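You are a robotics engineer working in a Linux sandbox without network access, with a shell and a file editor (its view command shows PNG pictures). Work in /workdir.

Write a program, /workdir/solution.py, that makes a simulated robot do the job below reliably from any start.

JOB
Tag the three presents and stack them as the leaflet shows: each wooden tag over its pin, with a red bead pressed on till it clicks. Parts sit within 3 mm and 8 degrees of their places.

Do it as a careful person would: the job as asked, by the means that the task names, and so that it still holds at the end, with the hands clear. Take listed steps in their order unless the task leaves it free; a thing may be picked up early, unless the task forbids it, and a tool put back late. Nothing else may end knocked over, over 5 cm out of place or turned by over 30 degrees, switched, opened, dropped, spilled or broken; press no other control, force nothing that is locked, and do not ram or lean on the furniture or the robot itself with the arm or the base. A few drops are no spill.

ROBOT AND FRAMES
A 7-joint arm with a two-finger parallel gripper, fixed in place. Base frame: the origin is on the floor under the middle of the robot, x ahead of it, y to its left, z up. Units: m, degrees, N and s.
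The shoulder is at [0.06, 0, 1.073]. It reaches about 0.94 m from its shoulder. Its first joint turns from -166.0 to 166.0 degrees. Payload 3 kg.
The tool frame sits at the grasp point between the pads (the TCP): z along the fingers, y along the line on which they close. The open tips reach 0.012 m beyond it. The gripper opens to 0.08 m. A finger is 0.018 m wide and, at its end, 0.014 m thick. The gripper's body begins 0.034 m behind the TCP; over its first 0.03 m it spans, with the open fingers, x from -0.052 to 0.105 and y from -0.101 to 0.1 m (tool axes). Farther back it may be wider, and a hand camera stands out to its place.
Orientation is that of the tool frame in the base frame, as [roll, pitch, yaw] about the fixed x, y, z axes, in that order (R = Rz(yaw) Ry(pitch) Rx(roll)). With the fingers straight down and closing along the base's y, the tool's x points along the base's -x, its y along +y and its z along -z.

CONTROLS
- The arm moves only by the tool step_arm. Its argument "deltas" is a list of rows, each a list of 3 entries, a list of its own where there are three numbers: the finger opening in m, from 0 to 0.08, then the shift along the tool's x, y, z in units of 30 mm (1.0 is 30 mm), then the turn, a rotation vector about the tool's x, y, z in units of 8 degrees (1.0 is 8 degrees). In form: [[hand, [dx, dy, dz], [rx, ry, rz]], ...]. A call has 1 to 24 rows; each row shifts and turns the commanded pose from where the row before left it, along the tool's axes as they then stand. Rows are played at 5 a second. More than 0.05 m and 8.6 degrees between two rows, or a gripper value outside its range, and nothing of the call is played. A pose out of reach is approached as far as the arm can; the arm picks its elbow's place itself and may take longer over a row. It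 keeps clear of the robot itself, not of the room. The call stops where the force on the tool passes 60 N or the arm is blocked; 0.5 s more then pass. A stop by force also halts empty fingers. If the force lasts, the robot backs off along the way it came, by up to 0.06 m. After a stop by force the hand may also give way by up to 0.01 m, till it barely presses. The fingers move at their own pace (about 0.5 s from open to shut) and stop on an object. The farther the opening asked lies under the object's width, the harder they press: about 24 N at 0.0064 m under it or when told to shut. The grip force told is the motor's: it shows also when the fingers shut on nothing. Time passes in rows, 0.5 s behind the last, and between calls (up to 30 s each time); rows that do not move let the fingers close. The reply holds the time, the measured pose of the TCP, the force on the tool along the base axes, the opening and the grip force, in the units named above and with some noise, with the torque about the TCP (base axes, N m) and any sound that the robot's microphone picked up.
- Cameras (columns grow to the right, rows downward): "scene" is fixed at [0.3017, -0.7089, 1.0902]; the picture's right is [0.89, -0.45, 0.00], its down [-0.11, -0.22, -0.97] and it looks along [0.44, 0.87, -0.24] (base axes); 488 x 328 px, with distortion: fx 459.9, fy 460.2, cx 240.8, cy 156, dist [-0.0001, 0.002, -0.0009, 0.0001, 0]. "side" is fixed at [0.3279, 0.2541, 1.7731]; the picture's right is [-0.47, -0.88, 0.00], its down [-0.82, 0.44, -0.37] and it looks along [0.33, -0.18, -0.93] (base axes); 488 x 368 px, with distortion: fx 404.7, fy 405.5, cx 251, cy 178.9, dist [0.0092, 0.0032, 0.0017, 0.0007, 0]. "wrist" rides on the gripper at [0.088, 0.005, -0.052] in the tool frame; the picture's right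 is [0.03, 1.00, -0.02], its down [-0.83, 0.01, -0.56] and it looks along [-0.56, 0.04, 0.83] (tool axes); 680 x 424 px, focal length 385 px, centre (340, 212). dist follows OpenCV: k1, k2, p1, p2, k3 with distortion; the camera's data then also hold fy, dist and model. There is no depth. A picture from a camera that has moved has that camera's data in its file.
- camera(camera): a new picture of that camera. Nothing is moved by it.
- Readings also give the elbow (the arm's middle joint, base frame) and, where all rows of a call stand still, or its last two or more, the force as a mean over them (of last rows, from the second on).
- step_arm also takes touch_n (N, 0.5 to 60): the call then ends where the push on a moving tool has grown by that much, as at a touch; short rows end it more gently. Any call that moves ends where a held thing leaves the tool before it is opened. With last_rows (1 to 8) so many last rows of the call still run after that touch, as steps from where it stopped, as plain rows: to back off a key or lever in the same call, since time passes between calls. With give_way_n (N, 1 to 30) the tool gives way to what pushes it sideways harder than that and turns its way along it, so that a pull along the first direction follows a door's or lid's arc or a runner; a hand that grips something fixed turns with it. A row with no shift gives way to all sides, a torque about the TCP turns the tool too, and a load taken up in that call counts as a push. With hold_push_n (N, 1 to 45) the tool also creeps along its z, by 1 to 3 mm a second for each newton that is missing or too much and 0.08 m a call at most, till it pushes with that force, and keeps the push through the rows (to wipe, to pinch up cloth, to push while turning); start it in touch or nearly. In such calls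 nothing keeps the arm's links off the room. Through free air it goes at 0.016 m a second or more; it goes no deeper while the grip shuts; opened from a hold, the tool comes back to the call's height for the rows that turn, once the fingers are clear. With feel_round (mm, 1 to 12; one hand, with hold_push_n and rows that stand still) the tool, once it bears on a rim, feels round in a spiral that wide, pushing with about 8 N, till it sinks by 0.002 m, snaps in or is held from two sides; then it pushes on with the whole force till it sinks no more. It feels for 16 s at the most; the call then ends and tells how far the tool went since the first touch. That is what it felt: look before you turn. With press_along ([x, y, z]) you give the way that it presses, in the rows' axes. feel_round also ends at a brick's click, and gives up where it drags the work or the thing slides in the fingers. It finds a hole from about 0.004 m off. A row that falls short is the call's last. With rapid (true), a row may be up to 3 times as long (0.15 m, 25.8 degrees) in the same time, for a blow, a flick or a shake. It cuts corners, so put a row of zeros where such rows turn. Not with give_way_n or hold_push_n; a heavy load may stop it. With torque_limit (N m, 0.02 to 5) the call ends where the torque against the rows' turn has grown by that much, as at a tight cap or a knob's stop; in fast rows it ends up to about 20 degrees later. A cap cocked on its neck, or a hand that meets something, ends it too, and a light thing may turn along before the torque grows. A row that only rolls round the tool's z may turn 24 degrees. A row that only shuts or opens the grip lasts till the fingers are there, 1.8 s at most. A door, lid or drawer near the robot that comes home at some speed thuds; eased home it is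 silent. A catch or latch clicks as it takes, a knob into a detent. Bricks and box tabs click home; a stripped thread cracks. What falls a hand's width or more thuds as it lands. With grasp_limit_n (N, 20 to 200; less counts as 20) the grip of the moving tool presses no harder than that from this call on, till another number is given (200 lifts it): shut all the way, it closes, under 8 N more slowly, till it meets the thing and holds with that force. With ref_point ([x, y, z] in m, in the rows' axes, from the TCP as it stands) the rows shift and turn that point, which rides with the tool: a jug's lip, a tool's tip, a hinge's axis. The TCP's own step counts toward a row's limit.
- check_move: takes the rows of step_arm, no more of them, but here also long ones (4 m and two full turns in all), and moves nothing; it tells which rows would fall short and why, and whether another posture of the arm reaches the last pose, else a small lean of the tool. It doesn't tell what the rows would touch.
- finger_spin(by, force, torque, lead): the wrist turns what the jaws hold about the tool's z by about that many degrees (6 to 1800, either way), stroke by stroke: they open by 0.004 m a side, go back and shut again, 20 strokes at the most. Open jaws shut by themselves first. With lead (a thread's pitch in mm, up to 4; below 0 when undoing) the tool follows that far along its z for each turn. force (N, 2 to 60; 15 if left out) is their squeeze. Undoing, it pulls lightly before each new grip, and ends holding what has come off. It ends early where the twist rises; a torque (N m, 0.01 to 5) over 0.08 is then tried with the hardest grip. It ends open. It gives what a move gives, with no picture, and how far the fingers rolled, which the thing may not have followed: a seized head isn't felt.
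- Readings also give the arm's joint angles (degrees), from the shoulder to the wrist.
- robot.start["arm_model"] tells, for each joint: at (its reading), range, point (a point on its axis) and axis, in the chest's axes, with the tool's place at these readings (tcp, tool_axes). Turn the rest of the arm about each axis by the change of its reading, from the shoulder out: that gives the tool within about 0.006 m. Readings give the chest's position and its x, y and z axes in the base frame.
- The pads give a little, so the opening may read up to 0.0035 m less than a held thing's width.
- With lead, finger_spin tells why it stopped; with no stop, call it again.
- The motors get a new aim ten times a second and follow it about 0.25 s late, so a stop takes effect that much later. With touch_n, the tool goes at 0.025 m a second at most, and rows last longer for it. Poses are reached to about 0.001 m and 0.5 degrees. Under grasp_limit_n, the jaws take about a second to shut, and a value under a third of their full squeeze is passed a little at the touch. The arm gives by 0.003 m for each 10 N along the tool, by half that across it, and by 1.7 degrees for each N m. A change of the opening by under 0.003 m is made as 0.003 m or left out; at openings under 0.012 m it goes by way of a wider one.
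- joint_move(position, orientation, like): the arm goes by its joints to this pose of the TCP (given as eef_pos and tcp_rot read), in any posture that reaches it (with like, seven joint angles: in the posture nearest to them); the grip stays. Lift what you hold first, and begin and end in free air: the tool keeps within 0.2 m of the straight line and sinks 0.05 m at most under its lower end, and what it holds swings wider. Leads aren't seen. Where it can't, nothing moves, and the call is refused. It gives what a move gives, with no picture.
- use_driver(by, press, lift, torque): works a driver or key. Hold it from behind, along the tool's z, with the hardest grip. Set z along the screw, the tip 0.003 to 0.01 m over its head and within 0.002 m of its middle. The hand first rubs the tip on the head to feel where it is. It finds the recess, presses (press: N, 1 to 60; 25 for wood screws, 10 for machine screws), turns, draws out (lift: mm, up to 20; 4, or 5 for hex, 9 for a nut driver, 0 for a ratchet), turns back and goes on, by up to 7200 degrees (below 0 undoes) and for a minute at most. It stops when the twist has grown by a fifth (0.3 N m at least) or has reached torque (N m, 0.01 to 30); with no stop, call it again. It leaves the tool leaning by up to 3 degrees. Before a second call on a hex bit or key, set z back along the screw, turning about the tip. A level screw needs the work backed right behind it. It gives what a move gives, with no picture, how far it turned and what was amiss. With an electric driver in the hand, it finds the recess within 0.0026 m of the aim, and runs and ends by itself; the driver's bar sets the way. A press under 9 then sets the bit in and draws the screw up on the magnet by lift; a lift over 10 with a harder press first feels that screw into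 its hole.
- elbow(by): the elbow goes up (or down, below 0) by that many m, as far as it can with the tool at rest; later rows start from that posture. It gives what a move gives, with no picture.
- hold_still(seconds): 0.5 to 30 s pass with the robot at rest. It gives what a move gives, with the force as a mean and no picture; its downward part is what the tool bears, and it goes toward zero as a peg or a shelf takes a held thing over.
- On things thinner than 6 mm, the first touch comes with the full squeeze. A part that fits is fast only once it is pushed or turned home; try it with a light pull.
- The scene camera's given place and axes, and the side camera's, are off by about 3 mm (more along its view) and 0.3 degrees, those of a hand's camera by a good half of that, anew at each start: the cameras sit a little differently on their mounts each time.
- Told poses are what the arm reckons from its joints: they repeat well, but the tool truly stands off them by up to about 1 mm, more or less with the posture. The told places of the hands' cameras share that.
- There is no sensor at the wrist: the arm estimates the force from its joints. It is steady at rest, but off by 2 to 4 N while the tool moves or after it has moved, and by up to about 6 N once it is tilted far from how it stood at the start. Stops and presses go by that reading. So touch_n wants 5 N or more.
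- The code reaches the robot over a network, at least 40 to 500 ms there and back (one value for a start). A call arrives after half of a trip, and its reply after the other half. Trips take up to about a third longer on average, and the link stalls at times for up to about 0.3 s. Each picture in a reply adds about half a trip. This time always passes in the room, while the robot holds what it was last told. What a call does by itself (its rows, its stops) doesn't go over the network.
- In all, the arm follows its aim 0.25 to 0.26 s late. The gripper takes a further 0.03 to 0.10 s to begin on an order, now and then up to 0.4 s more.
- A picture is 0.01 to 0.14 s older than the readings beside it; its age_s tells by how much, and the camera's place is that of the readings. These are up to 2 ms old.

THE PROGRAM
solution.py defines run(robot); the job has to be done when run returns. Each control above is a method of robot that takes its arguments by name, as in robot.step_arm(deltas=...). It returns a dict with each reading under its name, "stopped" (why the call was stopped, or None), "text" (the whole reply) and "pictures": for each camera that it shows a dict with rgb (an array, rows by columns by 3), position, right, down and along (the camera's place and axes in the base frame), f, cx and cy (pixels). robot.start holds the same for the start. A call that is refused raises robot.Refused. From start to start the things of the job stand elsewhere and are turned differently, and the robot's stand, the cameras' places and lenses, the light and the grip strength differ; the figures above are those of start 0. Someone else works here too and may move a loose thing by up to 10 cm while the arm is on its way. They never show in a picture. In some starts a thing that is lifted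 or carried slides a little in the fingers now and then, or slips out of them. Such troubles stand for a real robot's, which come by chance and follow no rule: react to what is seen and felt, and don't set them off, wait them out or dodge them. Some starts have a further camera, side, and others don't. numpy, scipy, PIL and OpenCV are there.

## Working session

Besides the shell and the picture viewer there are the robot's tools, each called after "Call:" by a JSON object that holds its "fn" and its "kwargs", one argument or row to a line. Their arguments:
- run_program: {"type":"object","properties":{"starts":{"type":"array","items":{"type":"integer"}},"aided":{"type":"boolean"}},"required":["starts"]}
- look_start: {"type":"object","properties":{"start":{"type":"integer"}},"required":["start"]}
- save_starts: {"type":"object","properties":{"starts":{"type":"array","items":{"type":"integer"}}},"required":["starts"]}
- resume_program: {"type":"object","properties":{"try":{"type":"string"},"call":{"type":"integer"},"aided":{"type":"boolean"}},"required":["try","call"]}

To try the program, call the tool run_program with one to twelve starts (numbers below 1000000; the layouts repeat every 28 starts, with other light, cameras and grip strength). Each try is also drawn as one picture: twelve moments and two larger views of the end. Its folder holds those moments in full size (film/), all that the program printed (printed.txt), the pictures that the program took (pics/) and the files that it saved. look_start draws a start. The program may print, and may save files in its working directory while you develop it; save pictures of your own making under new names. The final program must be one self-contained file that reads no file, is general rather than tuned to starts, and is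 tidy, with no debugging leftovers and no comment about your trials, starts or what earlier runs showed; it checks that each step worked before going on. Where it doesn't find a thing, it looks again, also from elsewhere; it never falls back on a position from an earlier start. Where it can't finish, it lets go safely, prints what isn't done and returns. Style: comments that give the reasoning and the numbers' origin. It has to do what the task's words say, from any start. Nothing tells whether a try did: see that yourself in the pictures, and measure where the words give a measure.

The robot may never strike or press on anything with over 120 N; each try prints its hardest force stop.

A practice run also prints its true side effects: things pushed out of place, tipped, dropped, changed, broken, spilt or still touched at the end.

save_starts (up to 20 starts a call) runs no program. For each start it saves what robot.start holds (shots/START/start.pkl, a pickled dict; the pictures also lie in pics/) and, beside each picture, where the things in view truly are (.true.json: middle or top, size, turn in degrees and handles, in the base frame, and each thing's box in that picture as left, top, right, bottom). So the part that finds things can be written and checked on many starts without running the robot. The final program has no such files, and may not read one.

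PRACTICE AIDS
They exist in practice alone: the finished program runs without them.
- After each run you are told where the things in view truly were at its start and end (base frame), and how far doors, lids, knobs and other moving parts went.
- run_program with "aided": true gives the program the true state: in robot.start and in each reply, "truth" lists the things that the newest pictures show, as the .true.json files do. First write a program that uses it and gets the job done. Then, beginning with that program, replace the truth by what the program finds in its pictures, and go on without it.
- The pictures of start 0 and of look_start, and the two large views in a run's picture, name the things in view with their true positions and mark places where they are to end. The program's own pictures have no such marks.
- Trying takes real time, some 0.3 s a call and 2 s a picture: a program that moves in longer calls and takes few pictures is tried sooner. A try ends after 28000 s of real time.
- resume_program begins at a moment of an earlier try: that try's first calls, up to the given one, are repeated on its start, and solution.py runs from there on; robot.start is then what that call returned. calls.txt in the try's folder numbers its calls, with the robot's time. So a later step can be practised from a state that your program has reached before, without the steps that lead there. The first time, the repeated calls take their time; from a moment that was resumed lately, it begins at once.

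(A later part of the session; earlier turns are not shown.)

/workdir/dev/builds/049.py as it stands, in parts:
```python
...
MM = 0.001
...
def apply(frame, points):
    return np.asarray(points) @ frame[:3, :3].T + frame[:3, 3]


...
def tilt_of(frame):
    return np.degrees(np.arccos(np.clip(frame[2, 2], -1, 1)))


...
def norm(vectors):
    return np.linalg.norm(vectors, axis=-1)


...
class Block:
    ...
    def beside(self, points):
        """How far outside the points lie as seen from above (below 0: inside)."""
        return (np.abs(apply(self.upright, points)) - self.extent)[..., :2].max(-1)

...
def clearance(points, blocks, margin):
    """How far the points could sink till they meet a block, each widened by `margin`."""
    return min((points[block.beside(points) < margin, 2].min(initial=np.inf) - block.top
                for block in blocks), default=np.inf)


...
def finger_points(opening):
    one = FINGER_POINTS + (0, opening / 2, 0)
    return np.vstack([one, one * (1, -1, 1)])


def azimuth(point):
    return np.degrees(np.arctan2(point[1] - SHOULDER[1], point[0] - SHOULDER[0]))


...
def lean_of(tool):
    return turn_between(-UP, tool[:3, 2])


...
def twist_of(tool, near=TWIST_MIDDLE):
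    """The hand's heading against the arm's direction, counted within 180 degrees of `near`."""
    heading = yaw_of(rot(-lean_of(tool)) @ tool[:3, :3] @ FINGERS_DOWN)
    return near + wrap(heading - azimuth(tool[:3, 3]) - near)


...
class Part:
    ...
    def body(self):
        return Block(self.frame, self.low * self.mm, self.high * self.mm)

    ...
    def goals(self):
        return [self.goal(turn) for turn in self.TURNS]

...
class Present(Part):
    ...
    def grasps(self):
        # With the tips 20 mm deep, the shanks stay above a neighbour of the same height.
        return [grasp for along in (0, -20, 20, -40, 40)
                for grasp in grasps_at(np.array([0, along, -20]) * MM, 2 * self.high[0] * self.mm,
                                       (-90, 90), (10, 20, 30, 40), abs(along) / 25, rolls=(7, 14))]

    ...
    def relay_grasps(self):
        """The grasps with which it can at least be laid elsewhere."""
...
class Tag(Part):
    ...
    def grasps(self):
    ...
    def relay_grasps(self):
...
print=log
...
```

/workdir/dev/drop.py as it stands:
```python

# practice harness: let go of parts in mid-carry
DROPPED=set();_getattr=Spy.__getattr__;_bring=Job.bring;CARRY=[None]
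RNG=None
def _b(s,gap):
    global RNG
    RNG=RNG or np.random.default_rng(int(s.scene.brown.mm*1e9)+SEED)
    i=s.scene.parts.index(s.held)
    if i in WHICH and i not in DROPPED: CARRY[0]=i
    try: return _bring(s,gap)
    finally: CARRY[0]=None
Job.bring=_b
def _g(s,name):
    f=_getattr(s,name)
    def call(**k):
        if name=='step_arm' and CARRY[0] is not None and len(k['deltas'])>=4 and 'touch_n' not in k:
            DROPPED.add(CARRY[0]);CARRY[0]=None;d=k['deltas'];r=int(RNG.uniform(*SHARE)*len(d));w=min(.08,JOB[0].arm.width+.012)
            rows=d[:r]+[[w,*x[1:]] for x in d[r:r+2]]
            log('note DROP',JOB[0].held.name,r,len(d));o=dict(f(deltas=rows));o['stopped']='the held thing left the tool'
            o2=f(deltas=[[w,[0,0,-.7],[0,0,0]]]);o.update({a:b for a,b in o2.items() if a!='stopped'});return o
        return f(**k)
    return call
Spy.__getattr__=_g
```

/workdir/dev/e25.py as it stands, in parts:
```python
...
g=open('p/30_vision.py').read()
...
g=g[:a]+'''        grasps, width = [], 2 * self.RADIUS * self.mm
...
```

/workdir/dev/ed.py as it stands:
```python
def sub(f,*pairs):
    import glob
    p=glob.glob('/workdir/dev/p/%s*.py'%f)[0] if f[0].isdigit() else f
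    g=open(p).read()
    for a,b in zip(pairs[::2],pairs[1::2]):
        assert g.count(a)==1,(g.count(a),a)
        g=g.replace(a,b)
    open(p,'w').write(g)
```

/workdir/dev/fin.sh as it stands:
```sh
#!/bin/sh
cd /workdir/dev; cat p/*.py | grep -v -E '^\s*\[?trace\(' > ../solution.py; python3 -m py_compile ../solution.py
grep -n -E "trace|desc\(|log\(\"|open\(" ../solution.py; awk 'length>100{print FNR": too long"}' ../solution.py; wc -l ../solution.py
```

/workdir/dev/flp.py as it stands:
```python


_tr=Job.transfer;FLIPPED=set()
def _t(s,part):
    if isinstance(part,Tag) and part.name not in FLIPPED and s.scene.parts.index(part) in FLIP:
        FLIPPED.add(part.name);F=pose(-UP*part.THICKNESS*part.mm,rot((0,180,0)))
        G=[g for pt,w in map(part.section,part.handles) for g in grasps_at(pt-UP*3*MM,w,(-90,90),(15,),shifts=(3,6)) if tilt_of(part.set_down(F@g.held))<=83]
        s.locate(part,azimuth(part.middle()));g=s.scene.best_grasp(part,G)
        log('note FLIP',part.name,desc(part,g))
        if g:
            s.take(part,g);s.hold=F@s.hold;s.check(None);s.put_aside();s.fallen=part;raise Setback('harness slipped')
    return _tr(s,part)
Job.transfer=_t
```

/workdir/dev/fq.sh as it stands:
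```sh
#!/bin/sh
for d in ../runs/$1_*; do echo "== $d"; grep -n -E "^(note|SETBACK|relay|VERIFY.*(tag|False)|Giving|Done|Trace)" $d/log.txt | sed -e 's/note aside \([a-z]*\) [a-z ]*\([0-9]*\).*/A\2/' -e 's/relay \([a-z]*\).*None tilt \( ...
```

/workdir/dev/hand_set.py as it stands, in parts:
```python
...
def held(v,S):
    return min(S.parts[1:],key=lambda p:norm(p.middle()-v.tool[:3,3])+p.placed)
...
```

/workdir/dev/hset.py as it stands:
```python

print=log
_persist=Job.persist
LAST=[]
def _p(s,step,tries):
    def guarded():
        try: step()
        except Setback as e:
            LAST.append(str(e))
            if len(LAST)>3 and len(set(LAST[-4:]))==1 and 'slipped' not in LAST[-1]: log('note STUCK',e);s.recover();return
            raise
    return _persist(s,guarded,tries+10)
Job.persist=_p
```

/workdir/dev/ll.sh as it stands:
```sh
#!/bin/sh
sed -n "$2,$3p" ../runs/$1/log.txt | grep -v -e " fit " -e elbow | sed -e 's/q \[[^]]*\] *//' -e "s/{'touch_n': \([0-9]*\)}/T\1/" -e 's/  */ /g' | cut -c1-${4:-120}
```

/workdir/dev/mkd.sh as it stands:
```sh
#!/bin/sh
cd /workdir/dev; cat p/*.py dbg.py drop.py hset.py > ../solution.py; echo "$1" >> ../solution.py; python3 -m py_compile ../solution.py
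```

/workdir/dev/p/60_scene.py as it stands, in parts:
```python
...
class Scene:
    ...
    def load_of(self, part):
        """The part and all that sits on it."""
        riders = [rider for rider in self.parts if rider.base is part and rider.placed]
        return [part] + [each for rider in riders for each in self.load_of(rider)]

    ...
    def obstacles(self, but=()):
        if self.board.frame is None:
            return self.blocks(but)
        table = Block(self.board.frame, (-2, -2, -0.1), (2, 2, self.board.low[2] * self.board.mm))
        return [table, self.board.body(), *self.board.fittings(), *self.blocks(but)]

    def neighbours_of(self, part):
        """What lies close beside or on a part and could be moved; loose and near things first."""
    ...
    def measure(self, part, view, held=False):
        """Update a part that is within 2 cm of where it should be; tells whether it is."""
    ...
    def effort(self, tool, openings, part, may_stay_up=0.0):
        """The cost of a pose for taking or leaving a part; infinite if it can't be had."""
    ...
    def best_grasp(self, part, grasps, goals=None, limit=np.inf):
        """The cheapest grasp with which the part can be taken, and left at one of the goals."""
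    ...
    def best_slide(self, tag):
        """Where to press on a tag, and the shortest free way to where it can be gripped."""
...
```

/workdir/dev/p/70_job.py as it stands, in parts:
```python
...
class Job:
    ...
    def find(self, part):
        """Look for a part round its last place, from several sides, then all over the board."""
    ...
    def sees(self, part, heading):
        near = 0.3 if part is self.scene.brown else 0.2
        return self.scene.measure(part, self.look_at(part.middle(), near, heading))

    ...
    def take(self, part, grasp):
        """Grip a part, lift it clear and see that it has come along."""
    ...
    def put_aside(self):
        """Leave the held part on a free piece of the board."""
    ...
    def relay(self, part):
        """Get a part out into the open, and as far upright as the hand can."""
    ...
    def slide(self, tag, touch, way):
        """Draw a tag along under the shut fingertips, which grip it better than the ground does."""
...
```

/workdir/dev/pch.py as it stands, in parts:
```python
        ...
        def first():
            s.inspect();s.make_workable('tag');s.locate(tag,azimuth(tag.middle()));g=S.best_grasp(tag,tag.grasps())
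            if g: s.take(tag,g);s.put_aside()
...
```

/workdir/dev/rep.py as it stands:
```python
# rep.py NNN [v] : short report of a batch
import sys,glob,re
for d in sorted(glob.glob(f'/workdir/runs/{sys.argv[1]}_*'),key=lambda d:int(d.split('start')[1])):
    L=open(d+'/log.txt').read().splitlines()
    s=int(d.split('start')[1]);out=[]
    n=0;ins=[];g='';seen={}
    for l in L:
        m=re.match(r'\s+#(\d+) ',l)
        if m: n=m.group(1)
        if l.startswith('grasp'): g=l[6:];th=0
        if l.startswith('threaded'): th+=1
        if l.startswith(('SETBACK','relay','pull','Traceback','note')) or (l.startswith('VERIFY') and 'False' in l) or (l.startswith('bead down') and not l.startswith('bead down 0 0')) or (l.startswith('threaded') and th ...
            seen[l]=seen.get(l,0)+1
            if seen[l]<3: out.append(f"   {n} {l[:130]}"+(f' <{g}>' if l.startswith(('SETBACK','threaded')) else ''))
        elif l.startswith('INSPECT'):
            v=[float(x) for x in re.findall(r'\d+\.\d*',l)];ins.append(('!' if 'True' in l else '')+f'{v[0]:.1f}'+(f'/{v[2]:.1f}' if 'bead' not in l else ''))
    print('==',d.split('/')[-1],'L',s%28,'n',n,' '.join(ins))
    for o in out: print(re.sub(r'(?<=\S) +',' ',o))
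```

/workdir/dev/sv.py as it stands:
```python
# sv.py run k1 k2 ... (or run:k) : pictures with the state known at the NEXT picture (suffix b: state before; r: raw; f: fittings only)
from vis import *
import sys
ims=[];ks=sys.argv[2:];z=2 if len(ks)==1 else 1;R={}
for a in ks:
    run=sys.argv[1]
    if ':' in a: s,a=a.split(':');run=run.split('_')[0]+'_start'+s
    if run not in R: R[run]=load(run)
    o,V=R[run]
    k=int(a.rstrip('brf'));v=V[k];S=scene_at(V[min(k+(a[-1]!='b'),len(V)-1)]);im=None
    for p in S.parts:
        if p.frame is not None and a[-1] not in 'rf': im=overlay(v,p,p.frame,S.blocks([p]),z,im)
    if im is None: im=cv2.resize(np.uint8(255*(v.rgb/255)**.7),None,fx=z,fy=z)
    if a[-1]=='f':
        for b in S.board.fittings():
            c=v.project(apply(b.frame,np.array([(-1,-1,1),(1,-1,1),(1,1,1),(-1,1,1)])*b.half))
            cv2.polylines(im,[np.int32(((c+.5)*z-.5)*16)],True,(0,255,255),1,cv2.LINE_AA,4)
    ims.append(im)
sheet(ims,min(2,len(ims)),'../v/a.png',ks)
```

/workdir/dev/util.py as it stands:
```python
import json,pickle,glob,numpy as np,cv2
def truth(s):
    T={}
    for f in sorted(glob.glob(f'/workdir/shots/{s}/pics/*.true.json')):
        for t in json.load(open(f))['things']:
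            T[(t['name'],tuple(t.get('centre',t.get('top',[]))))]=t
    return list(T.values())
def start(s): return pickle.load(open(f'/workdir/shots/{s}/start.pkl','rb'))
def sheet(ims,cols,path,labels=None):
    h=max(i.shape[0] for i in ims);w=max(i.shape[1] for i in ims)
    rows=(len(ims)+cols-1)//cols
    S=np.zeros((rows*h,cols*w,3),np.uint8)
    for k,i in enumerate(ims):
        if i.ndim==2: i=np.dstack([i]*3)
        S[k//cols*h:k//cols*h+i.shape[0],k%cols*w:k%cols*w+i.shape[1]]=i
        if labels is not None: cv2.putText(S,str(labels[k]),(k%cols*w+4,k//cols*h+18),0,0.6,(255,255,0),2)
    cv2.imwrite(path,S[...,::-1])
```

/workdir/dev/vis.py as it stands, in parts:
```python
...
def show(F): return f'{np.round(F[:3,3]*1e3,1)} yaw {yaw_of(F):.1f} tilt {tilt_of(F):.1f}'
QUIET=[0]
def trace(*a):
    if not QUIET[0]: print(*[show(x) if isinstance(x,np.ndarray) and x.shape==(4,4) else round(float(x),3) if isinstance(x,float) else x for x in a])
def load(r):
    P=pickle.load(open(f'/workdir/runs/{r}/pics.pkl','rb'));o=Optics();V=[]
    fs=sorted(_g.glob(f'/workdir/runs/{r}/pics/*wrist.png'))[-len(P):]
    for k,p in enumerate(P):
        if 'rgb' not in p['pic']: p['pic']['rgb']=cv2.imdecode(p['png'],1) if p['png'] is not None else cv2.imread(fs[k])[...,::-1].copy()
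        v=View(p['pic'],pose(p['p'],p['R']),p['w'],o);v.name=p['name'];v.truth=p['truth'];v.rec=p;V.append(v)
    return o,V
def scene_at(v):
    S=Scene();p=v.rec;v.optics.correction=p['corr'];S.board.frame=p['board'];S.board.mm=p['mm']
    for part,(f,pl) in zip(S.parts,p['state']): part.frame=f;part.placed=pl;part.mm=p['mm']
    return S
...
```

View /workdir/v/a.png

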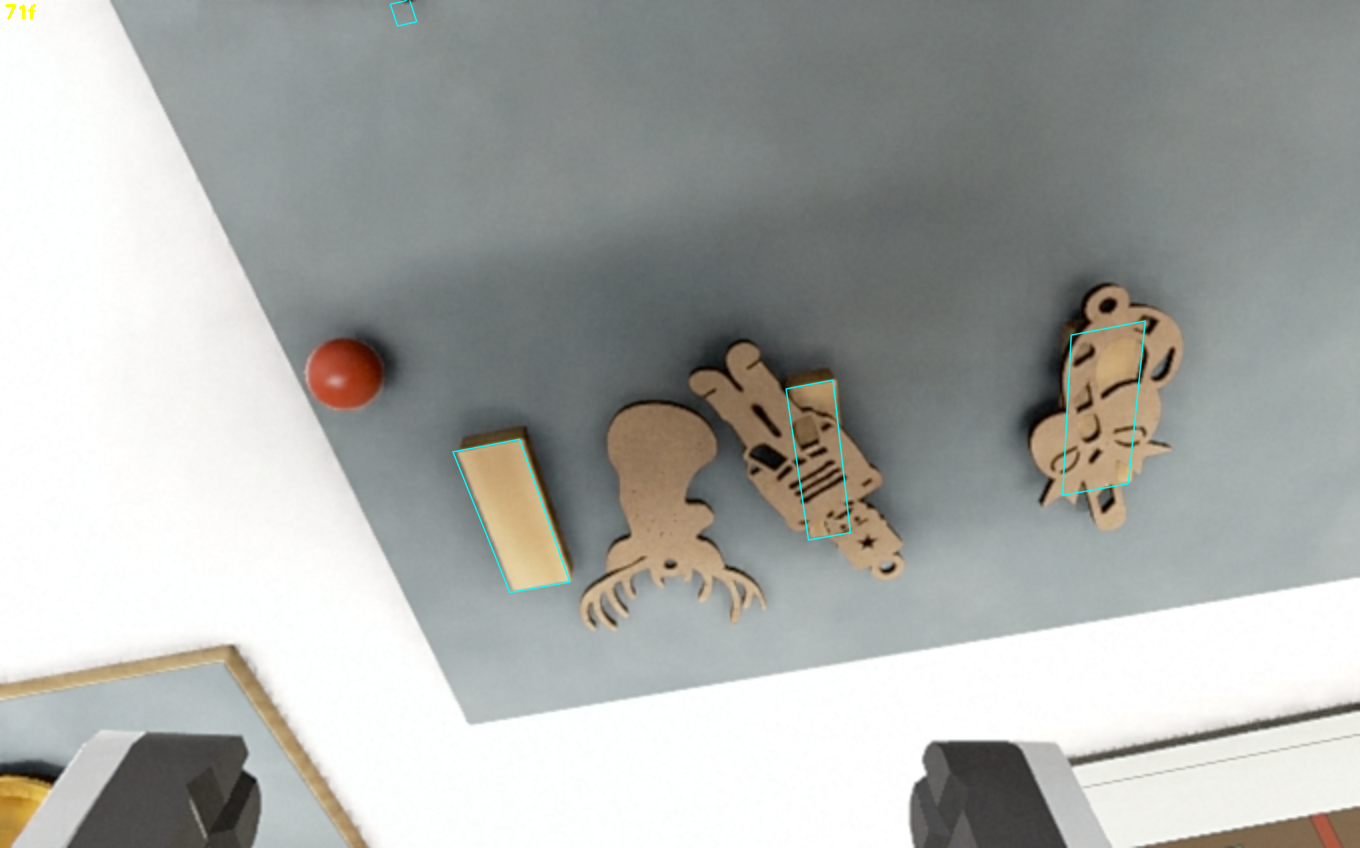

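```bash
cd /workdir/dev; cp -r p old/p049; cat > z.py <<'E'
from ed import sub
sub('70','''        grasp = self.scene.best_grasp(part, part.relay_grasps())
        trace("relay", part.name, desc(part, grasp), "tilt", tilt_of(part.frame))
        if grasp:
            self.take(part, grasp)
            return self.put_aside()
        plan = isinstance(part, Tag) and self.scene.best_slide(part)
        if plan:
            return self.slide(part, *plan)
        # It may have fallen between the small presents; then one of them has to make way.
        for present in sorted(self.scene.presents[1:], key=lambda each: each is part.base):
            if not isinstance(part, Present) and 0 < present.body().beside(part.middle()) < 0.06:
                return self.relay(present)
        raise''','''        # If it has fallen too close to other parts, one of those has to make way first.
        for each in (part, *self.scene.neighbours_of(part)):
            if each is not part and not self.sees(each, azimuth(each.middle())):
                continue
            grasp = self.scene.best_grasp(each, each.relay_grasps())
            trace("relay", each.name, desc(each, grasp), "tilt", tilt_of(each.frame))
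            if grasp:
                self.take(each, grasp)
                return self.put_aside()
            plan = each is part and isinstance(part, Tag) and self.scene.best_slide(part)
            if plan:
                return self.slide(part, *plan)
        raise''',
'''            if self.held:
                self.put_aside()
        except''','''            if self.held:
                self.missing = self.held        # another part may have come up in its stead
                self.put_aside()
        except''',
'''self.fallen = None      # a part that has slipped out and is yet to be found''','''self.missing = None     # a part that has to be looked for, as after a slip''',
'''self.held, self.fallen, part.tumbled''','''self.held, self.missing, part.tumbled''',
'''        if self.fallen:
            self.find(self.fallen)
            self.fallen = None''','''        if self.missing:
            self.find(self.missing)
            self.missing = None''')
sub('60','''    def levels_near(self, part, point, reach):
        """The heights of the tops that show from above round `point`."""''','''    def neighbours_of(self, part):
        """What lies close beside or on a part and could be moved; loose and near things first."""
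        middle = part.middle()
        gaps = {other: other.body().beside(middle) for other in self.parts[1:]
                if other is not part and (isinstance(other, Present) or not other.placed)}
        near = [other for other, gap in gaps.items()
                if gap < 0.06 and (gap > 0 or other.middle()[2] > middle[2])]
        return sorted(near, key=lambda other: (other.placed, other is part.base, gaps[other]))

    def levels_near(self, but, point, reach):
        """The heights of the tops that show from above round `point`."""''',
'''                for block in self.obstacles(self.load_of(part))]
        return np.unique''','''                for block in self.obstacles(but)]
        return np.unique''',
'''self.levels_near(part, frame[:3, 3], 2 * MM)''','''self.levels_near([part], frame[:3, 3], 2 * MM)''',
'''        return middle[2] - body.extent[2] - self.levels_near(part, middle, 8 * MM).max()
''','''        # A tag that is taken to be in the same place may lie under it, or on it, or be gone.
        return min((middle[2] - body.extent[2] - self.levels_near(but, middle, 8 * MM).max()
                    for but in (self.load_of(part), self.load_of(part) + self.tags)), key=abs)
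''','''self.levels_near(tag, middle + way, 0.015)''','''self.levels_near([tag], middle + way, 0.015)''',
'''        walls = [block for block in self.obstacles([tag]) if block.top > middle[2] + 2 * MM]
''','''        walls = [block for block in self.obstacles([tag])
                 if 0 < block.top - middle[2] - 2 * MM < 2 * block.extent[2] + 2 * MM]
''',
'''               if isinstance(part, Present)]
        for grasp in''','''               if isinstance(part, Present)]
        strays = [tag.body() for tag in self.tags if tag is not part and isinstance(part, Tag)]
        for grasp in''',
'''            cost += self.effort(tool, (grasp.opening, grasp.width), part,''','''            # Where tags lie on each other, two of them may come between the pads.
            cost += 10 * (clearance(apply(tool, finger_points(0)), strays, 0) < -1.5 * MM)
            cost += self.effort(tool, (grasp.opening, grasp.width), part,''')
E
python3 z.py; grep -n "fallen" p/* *.py | cut -c1-140; cat > z.py <<'E'
from vis import *
QUIET[0]=1
def desc(p,g): return 'None' if g is None else f"{g.cost:.1f}{g.kind[0]} y{g.held[1,3]/p.mm:.0f} sh{norm((g.pose-g.held)[:3,3])*1e3:.0f} L{np.int32(np.round(lean_of(g.pose)[:2]))} tw{twist_of(p.frame@g.pose):.0f}"
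o,V=load('049_start241');S=scene_at(V[72]);S.home=S.board.frame;t=S.tags[0]
T=time.time();print(S.best_slide(t),time.time()-T)
for n in S.neighbours_of(t): print(n.name,desc(n,S.best_grasp(n,n.relay_grasps())))
o,V=load('049_start236')
for k,i in((38,0),(75,1)):
    S=scene_at(V[k]);S.home=S.board.frame;t=S.tags[i];S.measure(t,V[k]);print(show(t.frame),desc(t,S.best_grasp(t,t.grasps(),t.goals())),desc(t,S.best_grasp(t,t.relay_grasps())))
for k in (86,87,96,97):
    S=scene_at(V[k]);S.measure(S.tags[0],V[k]);print(show(S.tags[0].frame))
E
python3 z.py; python3 sv.py 049_start236 37 38 42 75
```

```text
p/70_job.py:475:        # If it has fallen too close to other parts, one of those has to make way first.
e15.py:59:        self.fallen = None      # a part that has slipped out and is yet to be found
e15.py:61:                raise Setback(f"the {part.name} slipped''','''                self.held, self.fallen = None, part
e15.py:89:        if self.fallen:
e15.py:90:            self.find(self.fallen)
e15.py:91:            self.fallen = None
e16.py:153:''','''                self.held, self.fallen = None, part
e16.py:154:''','''                self.held, self.fallen, part.tumbled = None, part, isinstance(part, Bead)
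e20.py:137:sub('70', '''        self.fallen = None      # a part that has slipped out and is yet to be found
e20.py:138:''', '''        self.fallen = None      # a part that has slipped out and is yet to be found
e20.py:321:'''            self.fallen = None
e20.py:322:        unseen =''', '''            self.fallen = None
flp.py:11:            s.take(part,g);s.hold=F@s.hold;s.check(None);s.put_aside();s.fallen=part;raise Setback('harness slipped')
pch.py:20:            except Setback as e: log(head,'FAIL',e);s.recover();s.fallen=None
z.py:10:        # It may have fallen between the small presents; then one of them has to make way.
z.py:14:        raise''','''        # If it has fallen too close to other parts, one of those has to make way first.
z.py:33:'''self.fallen = None      # a part that has slipped out and is yet to be found''','''self.missing = None     # a part that has to b
z.py:34:'''self.held, self.fallen, part.tumbled''','''self.held, self.missing, part.tumbled''',
z.py:35:'''        if self.fallen:
z.py:36:            self.find(self.fallen)
z.py:37:            self.fallen = None''','''        if self.missing:
(array([[-0.72, -0.64,  0.26,  0.82],
       [-0.6 ,  0.77,  0.22,  0.34],
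       [-0.34,  0.  , -0.94,  0.76],
       [ 0.  ,  0.  ,  0.  ,  1.  ]]), array([-0.03, -0.02,  0.  ])) 3.953777313232422
nutcracker tag 4.2f y-36 sh0 L[10  0] tw38
[681.6 303.  755.8] yaw 105.9 tilt 10.5 3.5f y-41 sh0 L[0 0] tw-10 3.1f y-41 sh0 L[0 0] tw-10
[451.2 432.8 793.1] yaw 52.9 tilt 0.0 None 6.1f y-82 sh0 L[0 0] tw97
[316.3 610.  750.2] yaw 46.8 tilt 0.0
[316.  610.5 750.2] yaw 46.7 tilt 0.0
[316.3 610.7 750.2] yaw 46.8 tilt 0.0
[316.1 610.5 750.2] yaw 46.8 tilt 0.0
```

View /workdir/v/a.png

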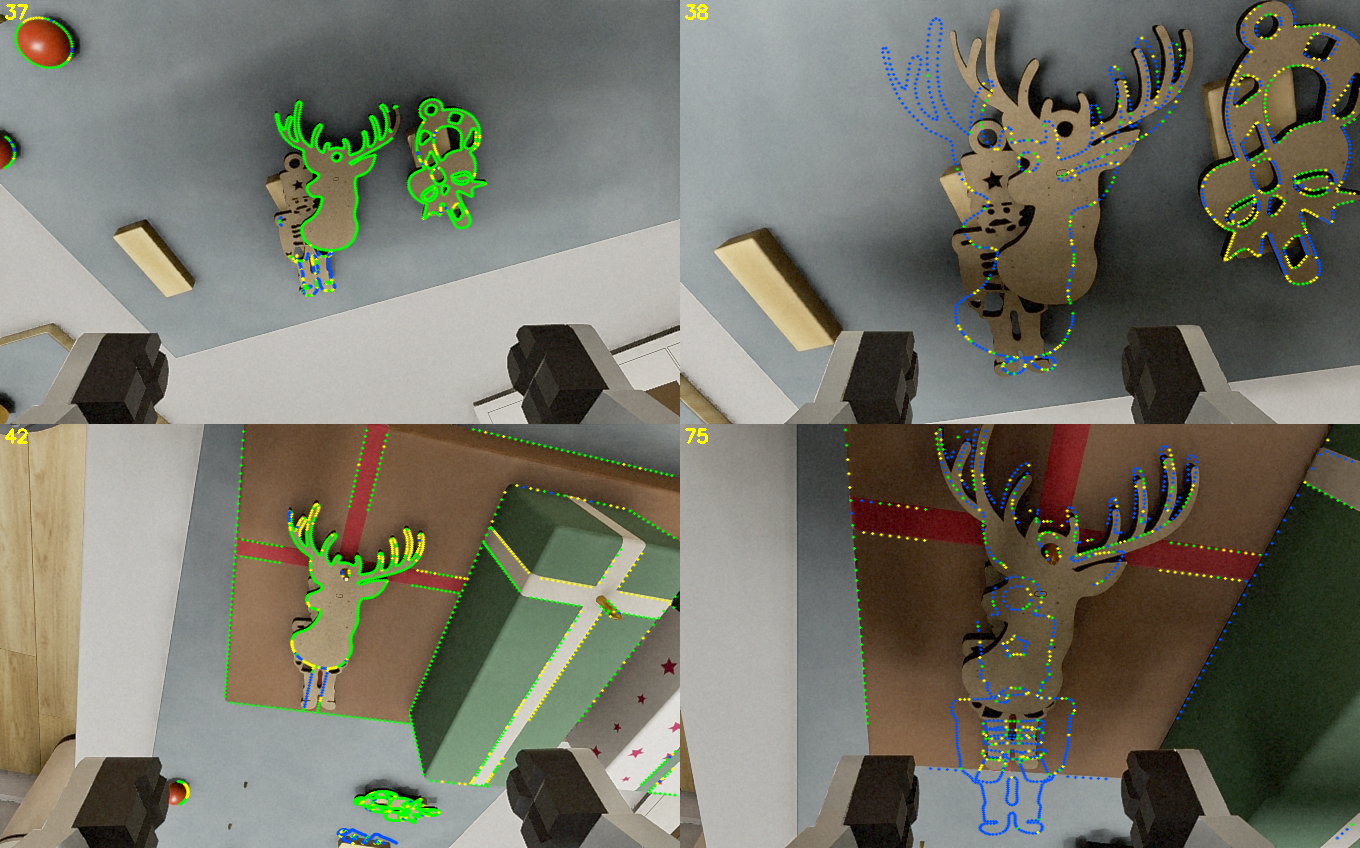

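```bash
cd /workdir/dev; sed -i 's/s\.fallen/s.missing/' flp.py pch.py; ./fin.sh; python3 lint.py; ./mkd.sh "WHICH=(3,4,5);SHARE=(0,.6);SEED=5"; cp ../solution.py builds/050.py
```

```text
2127 ../solution.py
unused local likeness {'profile'}
never read []
```

Call:
{"fn": "run_program", "kwargs": {
  "starts": [236,241,235,237,239,240]
}}

```text
start 236: the program ran to its end; ended at 1143 s after 604 calls; force stops 0; side effects: none; picture: runs/050_start236/film.png
truly, at the start (base frame, m): big brown present middle [0.519, 0.48, 0.774], turned 46.0 degrees; slim green present middle [0.47, 0.66, 0.774], turned -2.0 degrees; starry present middle [0.35, 0.737, 0.774], turned 80.0 degrees; reindeer tag middle [0.775, 0.232, 0.756], turned 126.0 degrees; nutcracker tag middle [0.725, 0.3, 0.756], turned 112.0 degrees; candy cane tag middle [0.674, 0.352, 0.756], turned 128.0 degrees; red bead middle [0.722, 0.16, 0.755], turned 98.0 degrees; red bead middle [0.668, 0.185, 0.755], turned 139.0 degrees; red bead middle [0.562, 0.222, 0.755], turned -100.0 degrees; tagging board middle [0.532, 0.449, 0.747], turned -52.0 degrees
truly, at the end (base frame, m): big brown present middle [0.501, 0.487, 0.774], turned 8.0 degrees; slim green present middle [0.504, 0.487, 0.817], turned 9.0 degrees; starry present middle [0.586, 0.5, 0.817], turned 8.0 degrees; reindeer tag middle [0.428, 0.481, 0.791], turned 8.0 degrees; nutcracker tag middle [0.503, 0.491, 0.834], turned 8.0 degrees; candy cane tag middle [0.586, 0.504, 0.834], turned 8.0 degrees; red bead middle [0.581, 0.535, 0.844], turned 112.0 degrees; red bead middle [0.498, 0.529, 0.844], turned -176.0 degrees; red bead middle [0.425, 0.493, 0.801], turned 156.0 degrees; tagging board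 middle [0.532, 0.449, 0.747], turned -52.0 degrees; tagging leaflet middle [0.766, 0.684, 0.871], turned -37.0 degrees

start 241: the program ran to its end; ended at 1074 s after 632 calls; force stops 0; side effects: none; picture: runs/050_start241/film.png
truly, at the start (base frame, m): big brown present middle [0.625, 0.547, 0.769], turned -139.0 degrees; slim green present middle [0.505, 0.747, 0.769], turned -136.0 degrees; starry present middle [0.381, 0.73, 0.769], turned -102.0 degrees; reindeer tag middle [0.827, 0.308, 0.751], turned -48.0 degrees; nutcracker tag middle [0.779, 0.365, 0.751], turned -25.0 degrees; candy cane tag middle [0.733, 0.42, 0.751], turned 132.0 degrees; red bead middle [0.725, 0.216, 0.749], turned -57.0 degrees; red bead middle [0.804, 0.253, 0.749], turned 50.0 degrees; red bead middle [0.703, 0.174, 0.749], turned 20.0 degrees
truly, at the end (base frame, m): big brown present middle [0.549, 0.505, 0.769], turned -140.0 degrees; slim green present middle [0.546, 0.502, 0.811], turned -140.0 degrees; starry present middle [0.485, 0.449, 0.811], turned -140.0 degrees; reindeer tag middle [0.606, 0.549, 0.785], turned -142.0 degrees; nutcracker tag middle [0.549, 0.5, 0.828], turned -140.0 degrees; candy cane tag middle [0.487, 0.446, 0.828], turned -139.0 degrees; red bead middle [0.616, 0.539, 0.795], turned -43.0 degrees; red bead middle [0.573, 0.471, 0.837], turned 64.0 degrees; red bead middle [0.507, 0.422, 0.837], turned 124.0 degrees; tagging board middle [0.586, 0.515, 0.741], turned -51.0 degrees; tagging leaflet middle [0.809, 0.708, 0.866], turned -47.0 degrees

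start 235: the program ran to its end; ended at 732 s after 406 calls; force stops 0; side effects: none; picture: runs/050_start235/film.png
truly, at the start (base frame, m): big brown present middle [0.43, 0.615, 0.777], turned -37.0 degrees; slim green present middle [0.264, 0.568, 0.777], turned 45.0 degrees; starry present middle [0.153, 0.77, 0.777], turned -103.0 degrees; reindeer tag middle [0.709, 0.455, 0.759], turned 132.0 degrees; nutcracker tag middle [0.638, 0.494, 0.759], turned -19.0 degrees; candy cane tag middle [0.577, 0.534, 0.759], turned 169.0 degrees; red bead middle [0.617, 0.425, 0.758], turned 10.0 degrees; red bead middle [0.652, 0.429, 0.758], turned -31.0 degrees; red bead middle [0.554, 0.457, 0.758], turned -154.0 degrees; tagging board middle [0.412, 0.58, 0.75], turned -34.0 degrees
truly, at the end (base frame, m): big brown present middle [0.381, 0.66, 0.777], turned -32.0 degrees; slim green present middle [0.385, 0.659, 0.819], turned -32.0 degrees; starry present middle [0.453, 0.615, 0.819], turned -32.0 degrees; reindeer tag middle [0.322, 0.701, 0.793], turned -32.0 degrees; nutcracker tag middle [0.387, 0.663, 0.835], turned -32.0 degrees; candy cane tag middle [0.455, 0.619, 0.835], turned -32.0 degrees; red bead middle [0.406, 0.694, 0.845], turned 59.0 degrees; red bead middle [0.472, 0.645, 0.845], turned -13.0 degrees; red bead middle [0.328, 0.712, 0.803], turned -136.0 degrees; tagging board middle [0.412, 0.58, 0.75], turned -34.0 degrees; tagging leaflet middle [0.563, 0.877, 0.874], turned -31.0 degrees

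start 237: the program ran to its end; ended at 765 s after 383 calls; force stops 0; side effects: none; picture: runs/050_start237/film.png
truly, at the start (base frame, m): big brown present middle [0.439, 0.526, 0.769], turned -52.0 degrees; slim green present middle [0.242, 0.726, 0.769], turned -9.0 degrees; starry present middle [0.324, 0.647, 0.769], turned -47.0 degrees; reindeer tag middle [0.728, 0.323, 0.751], turned 130.0 degrees; nutcracker tag middle [0.667, 0.386, 0.751], turned 171.0 degrees; candy cane tag middle [0.612, 0.429, 0.751], turned -61.0 degrees; red bead middle [0.656, 0.211, 0.749], turned -132.0 degrees; red bead middle [0.505, 0.299, 0.749], turned -31.0 degrees; red bead middle [0.678, 0.288, 0.749], turned 98.0 degrees; tagging board middle [0.444, 0.499, 0.741], turned -42.0 degrees
truly, at the end (base frame, m): big brown present middle [0.44, 0.525, 0.769], turned -52.0 degrees; slim green present middle [0.442, 0.522, 0.813], turned -52.0 degrees; starry present middle [0.495, 0.456, 0.813], turned -52.0 degrees; reindeer tag middle [0.397, 0.586, 0.787], turned -52.0 degrees; nutcracker tag middle [0.444, 0.525, 0.83], turned -52.0 degrees; candy cane tag middle [0.498, 0.458, 0.83], turned -52.0 degrees; red bead middle [0.523, 0.478, 0.84], turned -125.0 degrees; red bead middle [0.407, 0.596, 0.797], turned 79.0 degrees; red bead middle [0.476, 0.548, 0.84], turned 133.0 degrees; tagging board middle [0.445, 0.498, 0.741], turned -42.0 degrees; tagging leaflet middle [0.66, 0.721, 0.865], turned -45.0 degrees

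start 239: the program ran to its end; ended at 660 s after 380 calls; force stops 0; side effects: none; picture: runs/050_start239/film.png
truly, at the start (base frame, m): big brown present middle [0.516, 0.485, 0.777], turned -98.0 degrees; slim green present middle [0.492, 0.759, 0.777], turned -151.0 degrees; starry present middle [0.285, 0.746, 0.777], turned 45.0 degrees; reindeer tag middle [0.819, 0.273, 0.758], turned -56.0 degrees; nutcracker tag middle [0.758, 0.342, 0.758], turned -65.0 degrees; candy cane tag middle [0.72, 0.398, 0.758], turned -52.0 degrees; red bead middle [0.749, 0.194, 0.757], turned -46.0 degrees; red bead middle [0.659, 0.322, 0.757], turned 168.0 degrees; red bead middle [0.581, 0.328, 0.757], turned -144.0 degrees
truly, at the end (base frame, m): big brown present middle [0.516, 0.485, 0.777], turned -98.0 degrees; slim green present middle [0.516, 0.481, 0.822], turned -98.0 degrees; starry present middle [0.504, 0.396, 0.822], turned -99.0 degrees; reindeer tag middle [0.531, 0.561, 0.795], turned -98.0 degrees; nutcracker tag middle [0.52, 0.48, 0.839], turned -98.0 degrees; candy cane tag middle [0.508, 0.396, 0.839], turned -99.0 degrees; red bead middle [0.541, 0.39, 0.85], turned -18.0 degrees; red bead middle [0.559, 0.474, 0.85], turned -164.0 degrees; red bead middle [0.545, 0.559, 0.805], turned 93.0 degrees; tagging board middle [0.562, 0.5, 0.748], turned -52.0 degrees; tagging leaflet middle [0.751, 0.746, 0.872], turned -50.0 degrees

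start 240: the program ran to its end; ended at 1079 s after 559 calls; force stops 0; side effects: none; picture: runs/050_start240/film.png
truly, at the start (base frame, m): big brown present middle [0.539, 0.458, 0.773], turned 31.0 degrees; slim green present middle [0.347, 0.68, 0.773], turned -61.0 degrees; starry present middle [0.32, 0.764, 0.773], turned -68.0 degrees; reindeer tag middle [0.76, 0.263, 0.754], turned 132.0 degrees; nutcracker tag middle [0.71, 0.33, 0.754], turned -61.0 degrees; candy cane tag middle [0.663, 0.388, 0.754], turned 111.0 degrees; red bead middle [0.633, 0.159, 0.753], turned 43.0 degrees; red bead middle [0.661, 0.197, 0.753], turned -46.0 degrees; red bead middle [0.715, 0.207, 0.753], turned -151.0 degrees
truly, at the end (base frame, m): big brown present middle [0.45, 0.539, 0.773], turned 0.0 degrees; slim green present middle [0.454, 0.538, 0.817], turned 0.0 degrees; starry present middle [0.539, 0.539, 0.817], turned 0.0 degrees; reindeer tag middle [0.376, 0.543, 0.79], turned -1.0 degrees; nutcracker tag middle [0.454, 0.543, 0.834], turned 0.0 degrees; candy cane tag middle [0.539, 0.542, 0.834], turned 0.0 degrees; red bead middle [0.454, 0.581, 0.844], turned 166.0 degrees; red bead middle [0.374, 0.556, 0.8], turned 108.0 degrees; red bead middle [0.539, 0.575, 0.844], turned -119.0 degrees; tagging board middle [0.519, 0.49, 0.744], turned -54.0 degrees; tagging leaflet middle [0.73, 0.73, 0.869], turned -61.0 degrees
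```

```bash
cd /workdir/dev; for s in 236 241 235 237 239 240; do echo == $s; grep -E "^(note DROP|note slide|note swivel|SETBACK|relay|pull|Giving|Done|Trace)" ../runs/050_start$s/log.txt | sed -e 's/ out of the fingers//; s/SETBACK the /!/; s/ present//; s/ tag//' | cut -c1-48 | tr '\n' '|'; echo; done; python3 rep.py 050 | cut -c1-200 | head -30
```

```text
== 236
!brown's top isn't where it was seen|!starry doesn't sit right on the brown present|!starry doesn't sit right on the brown present|pull [-55.    95.26   0.  ] 0.028 2646|pull [-45.    77.94   0.  ] 0.025 2646|pull [-19.41  72.44   0.  ] 0.022 2646|pull [-14.24  53.13   0.  ] 0.015 2646|note DROP reindeer 2 18|!reindeer slipped|relay reindeer None tilt 0.0|note slide [24.15  6.47  0.  ] [-0.  0.  0.]|!reindeer slipped|relay reindeer None tilt 0.0|note slide [-37.67 -10.09   0.  ] [19.7  -3.47  |note DROP nutcracker 7 16|!nutcracker slipped|relay nutcracker 7.1f y-77 sh0 L[10 -1] tw129 ti|pull [-73.61  42.5    0.  ] 0.034 2646|note DROP candy cane 3 19|!candy cane slipped|relay candy cane 7.1f y-26 sh0 L[0 0] tw89 tilt |Done: thes are stacked andged, and all three bea|
== 241
pull [-73.61 -42.5    0.  ] 0.07 0|pull [-30.   -51.96   0.  ] 0.044 0|pull [-15.   -25.98   0.  ] 0.015 0|relay green 10.5p y44 sh0 L[-6 24] tw2 tilt 0.0|note DROP reindeer 7 14|!reindeer slipped|!reindeer slipped|pull [-17.68  17.68   0.  ] 0.013 2646|note DROP nutcracker 7 17|!nutcracker slipped|relay nutcracker 7.0f y-86 sh0 L[-10   1] tw-20 |note DROP candy cane 7 14|!candy cane slipped|relay candy cane 16.8f y-49 sh0 L[159  43] tw110|!candy cane slipped|relay candy cane 17.0f y-48 sh0 L[164  44] tw93 |!candy cane slipped|relay candy cane 16.8f y-37 sh0 L[150 -70] tw111|relay candy cane 5.3f y-12 sh0 L[15  0] tw118 ti|Done: thes are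 stacked andged, and all three bea|
== 235
note DROP reindeer 0 24|!reindeer slipped|pull [-45.96  45.96   0.  ] 0.03 2646|pull [-30.31  17.5    0.  ] 0.019 2646|note DROP nutcracker 4 11|!nutcracker slipped|relay nutcracker None tilt 0.0|note slide [-18.   -31.18   0.  ] [-0.  0.  0.]|relay nutcracker 9.2f y-56 sh0 L[0 0] tw128 tilt|note DROP candy cane 8 24|!candy cane slipped|Done: thes are stacked andged, and all three bea|
== 237
!green isn't where it was|note DROP reindeer 14 24|!reindeer slipped|relay reindeer 17.4f y15 sh0 L[-164   14] tw99 t|note DROP nutcracker 2 21|!nutcracker slipped|note DROP candy cane 0 5|!candy cane slipped|relay candy cane None tilt 21.704|note slide [38.  0.  0.] [ 0. -0.  0.]|Done: thes are stacked andged, and all three bea|
== 239
!green isn't where it was|note DROP reindeer 3 15|!reindeer slipped|relay reindeer 7.9f y21 sh0 L[15 -1] tw1 tilt 0.|note DROP nutcracker 6 11|!nutcracker slipped|note DROP candy cane 0 9|!candy cane slipped|Done: thes are stacked andged, and all three bea|
== 240
!green slipped|pull [-55.    95.26   0.  ] 0.03 2646|pull [-63.64  63.64   0.  ] 0.029 2646|pull [-49.5  49.5   0. ] 0.022 2646|pull [-22.5   38.97   0.  ] 0.009 2646|pull [-15.    25.98   0.  ] 0.003 2646|note DROP reindeer 3 24|!reindeer slipped|relay reindeer 7.2f y19 sh0 L[0 0] tw89 tilt 11.|!reindeer slipped|relay reindeer 7.2f y19 sh0 L[0 0] tw-56 tilt 10|note DROP nutcracker 6 12|!nutcracker slipped|relay nutcracker None tilt 0.0|note slide [-10.09 -37.67   0.  ] [17.32 10.   -|relay nutcracker 6.1f y-82 sh0 L[0 0] tw17 tilt |note DROP candy cane 12 24|!candy cane slipped|Done: thes are stacked andged, and all three bea|
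== 050_start235 L 11 n 406 0.8/0.1 0.5/0.2 0.4/0.2 0.6/0.0 0.2/0.2
   84 note DROP reindeer tag 0 24
   87 SETBACK the reindeer tag slipped out of the fingers <reindeer tag 2.9s y-41 sh0 L[-10 0] tw7>
   103 pull [-45.96 45.96 0. ] 0.03 2646
   125 pull [-30.31 17.5 0. ] 0.019 2646
   180 note DROP nutcracker tag 4 11
   183 SETBACK the nutcracker tag slipped out of the fingers <nutcracker tag 2.3s y-40 sh0 L[0 0] tw211>
   202 relay nutcracker tag None tilt 0.0
   202 note slide [-18. -31.18 0. ] [-0. 0. 0.]
   219 relay nutcracker tag 9.2f y-56 sh0 L[0 0] tw128 tilt 0.0
   229 note aside nutcracker tag 0.0 [ 0.21 -0.19 0. ] 128.758
   271 note DROP candy cane tag 8 24
   274 SETBACK the candy cane tag slipped out of the fingers <candy cane tag 1.4s y-15 sh4 L[0 0] tw27>
== 050_start236 L 12 n 604 0.4/0.3 0.4/0.1 0.4/0.1 0.2/0.2 0.5/0.1
   15 SETBACK the brown present's top isn't where it was seen <>
   89 VERIFY starry present False [1.82 0. 0.19]
   89 SETBACK the starry present doesn't sit right on the brown present <starry present 1.3s y0 sh0 L[0 0] tw102>
   104 VERIFY starry present False [1.66 0. 0.19]
   104 SETBACK the starry present doesn't sit right on the brown present <starry present 1.3s y0 sh0 L[0 0] tw102>
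   137 pull [-55. 95.26 0. ] 0.028 2646
   159 pull [-45. 77.94 0. ] 0.025 2646
   181 pull [-19.41 72.44 0. ] 0.022 2646
   203 pull [-14.24 53.13 0. ] 0.015 2646
   235 note DROP reindeer tag 2 18
   238 SETBACK the reindeer tag slipped out of the fingers <reindeer tag 3.5s y-41 sh2 L[0 0] tw17>
   257 relay reindeer tag None tilt 0.0
   257 note slide [24.15 6.47 0. ] [-0. 0. 0.]
   283 SETBACK the reindeer tag slipped out of the fingers <reindeer tag 6.9f y-51 sh0 L[-5 0] tw9>
   302 relay reindeer tag None tilt 0.0
   302 note slide [-37.67 -10.09 0. ] [19.7 -3.47 0. ]
```

```bash
cd /workdir/dev; ./ll.sh 050_start236 1 48 | cut -c1-170; grep -n "VERIFY starry" ../runs/050_start236/log.txt
```

```text
 #1 2.7 step_ n=10 [ 409.1 266.5 1125.1] F [2.21, 0.77, 1.47] w 80.0 
 #2 pic 0
 #3 6.9 step_ n=6 [ 462.3 176.4 1125.9] F [-0.21, -0.43, 0.02] w 80.0 
 #4 pic 1
 #5 9.9 step_ n=12 [ 254.1 393.8 1125.2] F [0.73, 0.91, -0.19] w 80.0 
 #6 pic 2
 #7 14.0 step_ n=17 [499.6 492.6 908.2] F [-0.3, 0.0, 0.8] w 80.0 
 #8 pic 3
 #9 18.3 step_ n=18 [512.4 408. 992.1] F [1.31, 2.06, 0.09] w 80.0 
 #10 pic 4
 #11 22.6 step_ n=18 [563.9 496.1 940.7] F [2.2, 0.8, -0.6] w 80.0 
 #12 pic 5
calibrated 0.952 [ 0.07 -0.49 -0.58] [519.2 480.2 792.5] yaw 45.6 tilt 0.2 [0.99 0.99 0.89 1. 1. 0.99]
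 #13 30.8 step_ n=22 [518.7 480.3 817.3] F [0.6, -0.6, -0.5] w 0.0 
 #14 34.4 step_ n=15 T6 [519.2 480.3 789. ] F [0.9, 1.0, 2.6] w 0.0 
 #15 35.5 step_ n=3 [518.8 479.9 818.6] F [-0.1, -0.4, -1.6] w 0.0 
touch -15.524
SETBACK the brown present's top isn't where it was seen
 #16 36.5 step_ n=2 [518.9 479.9 839.3] F [1.1, 1.4, -1.5] w 0.0 
Trying again: the brown present's top isn't where it was seen.
 #17 37.3 step_ n=1 [518.7 479.7 864.3] F [2.2, 0.6, -0.6] w 0.0 
 #18 41.0 step_ n=14 [ 410.3 266.5 1125.7] F [0.63, 0.86, -0.27] w 80.0 
 #19 pic 6
 #20 45.5 step_ n=8 [ 483.6 116.8 1125.7] F [-0.23, 0.76, -0.8] w 80.0 
 #21 pic 7
 #22 48.5 step_ n=12 [ 307.9 362.6 1124.3] F [0.81, -1.2, -0.17] w 80.0 
 #23 pic 8
 #24 52.6 step_ n=17 [547.4 410. 908.5] F [0.8, 0.0, -0.6] w 80.0 
 #25 pic 9
 #26 56.8 step_ n=18 [549.2 325.1 992.2] F [0.1, 0.64, -0.11] w 80.0 
 #27 pic 10
 #28 61.1 step_ n=18 [611.7 405.7 941.4] F [-0.3, -1.8, 0.0] w 80.0 
 #29 pic 11
calibrated 0.952 [ 0.31 -0.24 -0.87] [565.4 397. 792.9] yaw 45.0 tilt 0.2 [1. 0.99 0.99 1. 0.95 0.97]
 #30 69.4 step_ n=22 [565.9 396.9 815.5] F [1.0, -0.2, 1.8] w 0.0 
 #31 72.0 step_ n=15 T6 [565.7 396.9 802.3] F [1.9, -0.8, 1.6] w 0.0 stopped in row 10: the force on the tool changed by
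 #32 73.1 step_ n=3 [565.6 396.5 831.8] F [1.3, 0.0, -0.8] w 0.0 
touch -2.58
board [(np.float64(0.2), np.float64(689.0)), (np.float64(0.71), np.float64(693.0)), (np.float64(0.15), np.float64(672.0)
 #33 74.4 step_ n=1 [565.6 396.1 852.1] F [1.1, -1.6, 0.0] w 0.0 
178:VERIFY starry present False [1.82 0.   0.19]
228:VERIFY starry present False [1.66 0.   0.19]
304:VERIFY starry present True [0.57 0.   0.01]
```

```bash
cd /workdir/dev; ./ll.sh 050_start236 150 229 | cut -c1-130
```

```text
 #73 146.4 step_ n=2 T10 [349.7 736.9 812.2] F [1.4, -1.0, 2.1] w 71.1 
 #74 pic 25
starry present is 1.0 304.0 [349.8 736.9 790.3] yaw 80.4 tilt 0.0
 #75 148.0 step_ n=4 [350.2 737. 811.6] F [-0.6, 0.4, 0.4] w 71.1 
settle 0 [-0.37 -0.06 0.7 ]
 #76 150.2 step_ n=8 T8 [350. 736.9 783.1] F [-0.4, 0.5, 0.0] w 71.1 
 #77 151.8 step_ n=2 [350. 737. 783.] F [-0.7, 0.61, -0.03] w 51.3 
 #78 152.8 step_ n=2 [349.8 736.6 801.9] F [0.9, 0.2, -0.4] w 51.3 
 #79 pic 26
starry present is 1.0 162.0 [349.3 736.9 810.1] yaw 80.5 tilt 0.1
hold change [0.2 0.4 0.9] yaw -0.1 tilt 0.2
 #80 156.1 step_ n=13 [624.4 456.6 855.4] F [-0.8, -0.3, -0.1] w 51.3 
 #81 157.1 step_ n=2 T10 [624.5 456.7 855.4] F [0.3, -1.2, -0.3] w 51.3 
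 #82 pic 27
starry present is 0.985 163.0 [624.1 456.7 862.8] yaw 44.8 tilt 0.1
hold change [-0.5 -0.2 -0.8] yaw -0.0 tilt 0.1
 #83 159.7 step_ n=6 [626.8 458.2 829. ] F [-0.4, -0.7, 0.2] w 51.3 
settle 0 [-0.27 -0.21 0.43]
 #84 160.9 step_ n=3 T6 [626.9 458.3 825.5] F [-0.3, -1.6, 3.2] w 51.3 
 #85 162.0 step_ n=2 [627. 458.3 824.5] F [0.45, -0.38, 2.18] w 60.2 
 #86 163.2 step_ n=3 [626.8 458.2 854.2] F [1.6, 2.5, -1.7] w 60.2 
 #87 164.1 step_ n=1 [626.4 458. 883.2] F [0.2, 1.1, 0.5] w 60.2 
 #88 165.8 step_ n=5 [638.6 452.4 914. ] F [0.2, 0.51, 0.76] w 80.0 
 #89 pic 28
brown present is 0.989 164.0 [564.8 396.6 790.3] yaw 45.0 tilt 0.0
starry present is 0.994 306.0 [626.5 458.7 833.2] yaw 44.8 tilt 0.0
VERIFY starry present False [1.82 0. 0.19]
SETBACK the starry present doesn't sit right on the brown present
 #90 167.2 step_ n=2 [638.6 451.9 934.3] F [0.2, 0.5, -1.1] w 80.0 
Trying again: the starry present doesn't sit right on the brown present.
 #91 171.5 step_ n=18 [ 471.7 157.7 1125.6] F [1.52, 0.31, 0.76] w 80.0 
 #92 pic 29
 #93 174.6 step_ n=12 [ 272.2 384.2 1126.9] F [1.04, -0.82, 0.38] w 80.0 
 #94 pic 30
board [(np.float64(0.98), np.float64(396.0)), (np.float64(0.98), np.float64(396.0)), (np.float64(0.02), np.float64(382.0
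 #95 177.4 step_ n=9 [ 348. 518.8 1020.1] F [-0.6, -1.2, 1.6] w 80.0 
 #96 pic 31
 #97 181.1 step_ n=15 [ 567.4 206.9 1022.1] F [-0.86, 0.98, -0.5] w 80.0 
 #98 pic 32
brown present is 0.995 372.0 [565.5 397.2 790.3] yaw 45.0 tilt 0.0
starry present is 0.97 53.0 [626.8 459. 833.2] yaw 44.8 tilt 0.0
reindeer tag is 0.991 488.0 [764.6 223.5 758. ] yaw 125.9 tilt 0.0
nutcracker tag is 0.94 557.0 [690.1 285.8 758. ] yaw 112.7 tilt 0.0
candy cane tag is 0.945 548.0 [648.8 333.7 758. ] yaw 127.5 tilt 0.0
red bead is 1.0 60.0 [562.3 222.1 754.3] yaw 23.7 tilt 0.0
red bead is 1.0 60.0 [667.7 185.4 754.3] yaw 23.7 tilt 0.0
red bead is 1.0 60.0 [722. 160.1 754.3] yaw 23.7 tilt 0.0
 #99 188.4 step_ n=18 [606.2 367.9 976.6] F [1.2, -1.4, -0.1] w 80.0 
 #100 pic 33
brown present is 0.99 464.0 [565.5 397.1 790.3] yaw 45.0 tilt 0.0
green present is 1.0 329.0 [567.2 399.1 833.2] yaw 45.3 tilt 0.0
 #101 190.7 step_ n=6 [646.4 446.3 932.5] F [0.3, 0.0, 1.3] w 80.0 
 #102 pic 34
starry present is 0.974 326.0 [626.6 458.9 833.2] yaw 44.8 tilt 0.0
 #103 192.2 step_ n=4 [639. 453.1 914.1] F [0.8, -1.0, 0.6] w 80.0 
 #104 pic 35
brown present is 1.0 137.0 [565. 396.7 790.3] yaw 45.0 tilt 0.0
starry present is 0.964 306.0 [626.5 458.7 833.2] yaw 44.8 tilt 0.0
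VERIFY starry present False [1.66 0. 0.19]
SETBACK the starry present doesn't sit right on the brown present
```

```bash
cd /workdir/dev; ./mkd.sh "WHICH=(1,2,6,7,8);SHARE=(0,1);SEED=7"; cp ../solution.py builds/051.py
```

```text
(no output)
```

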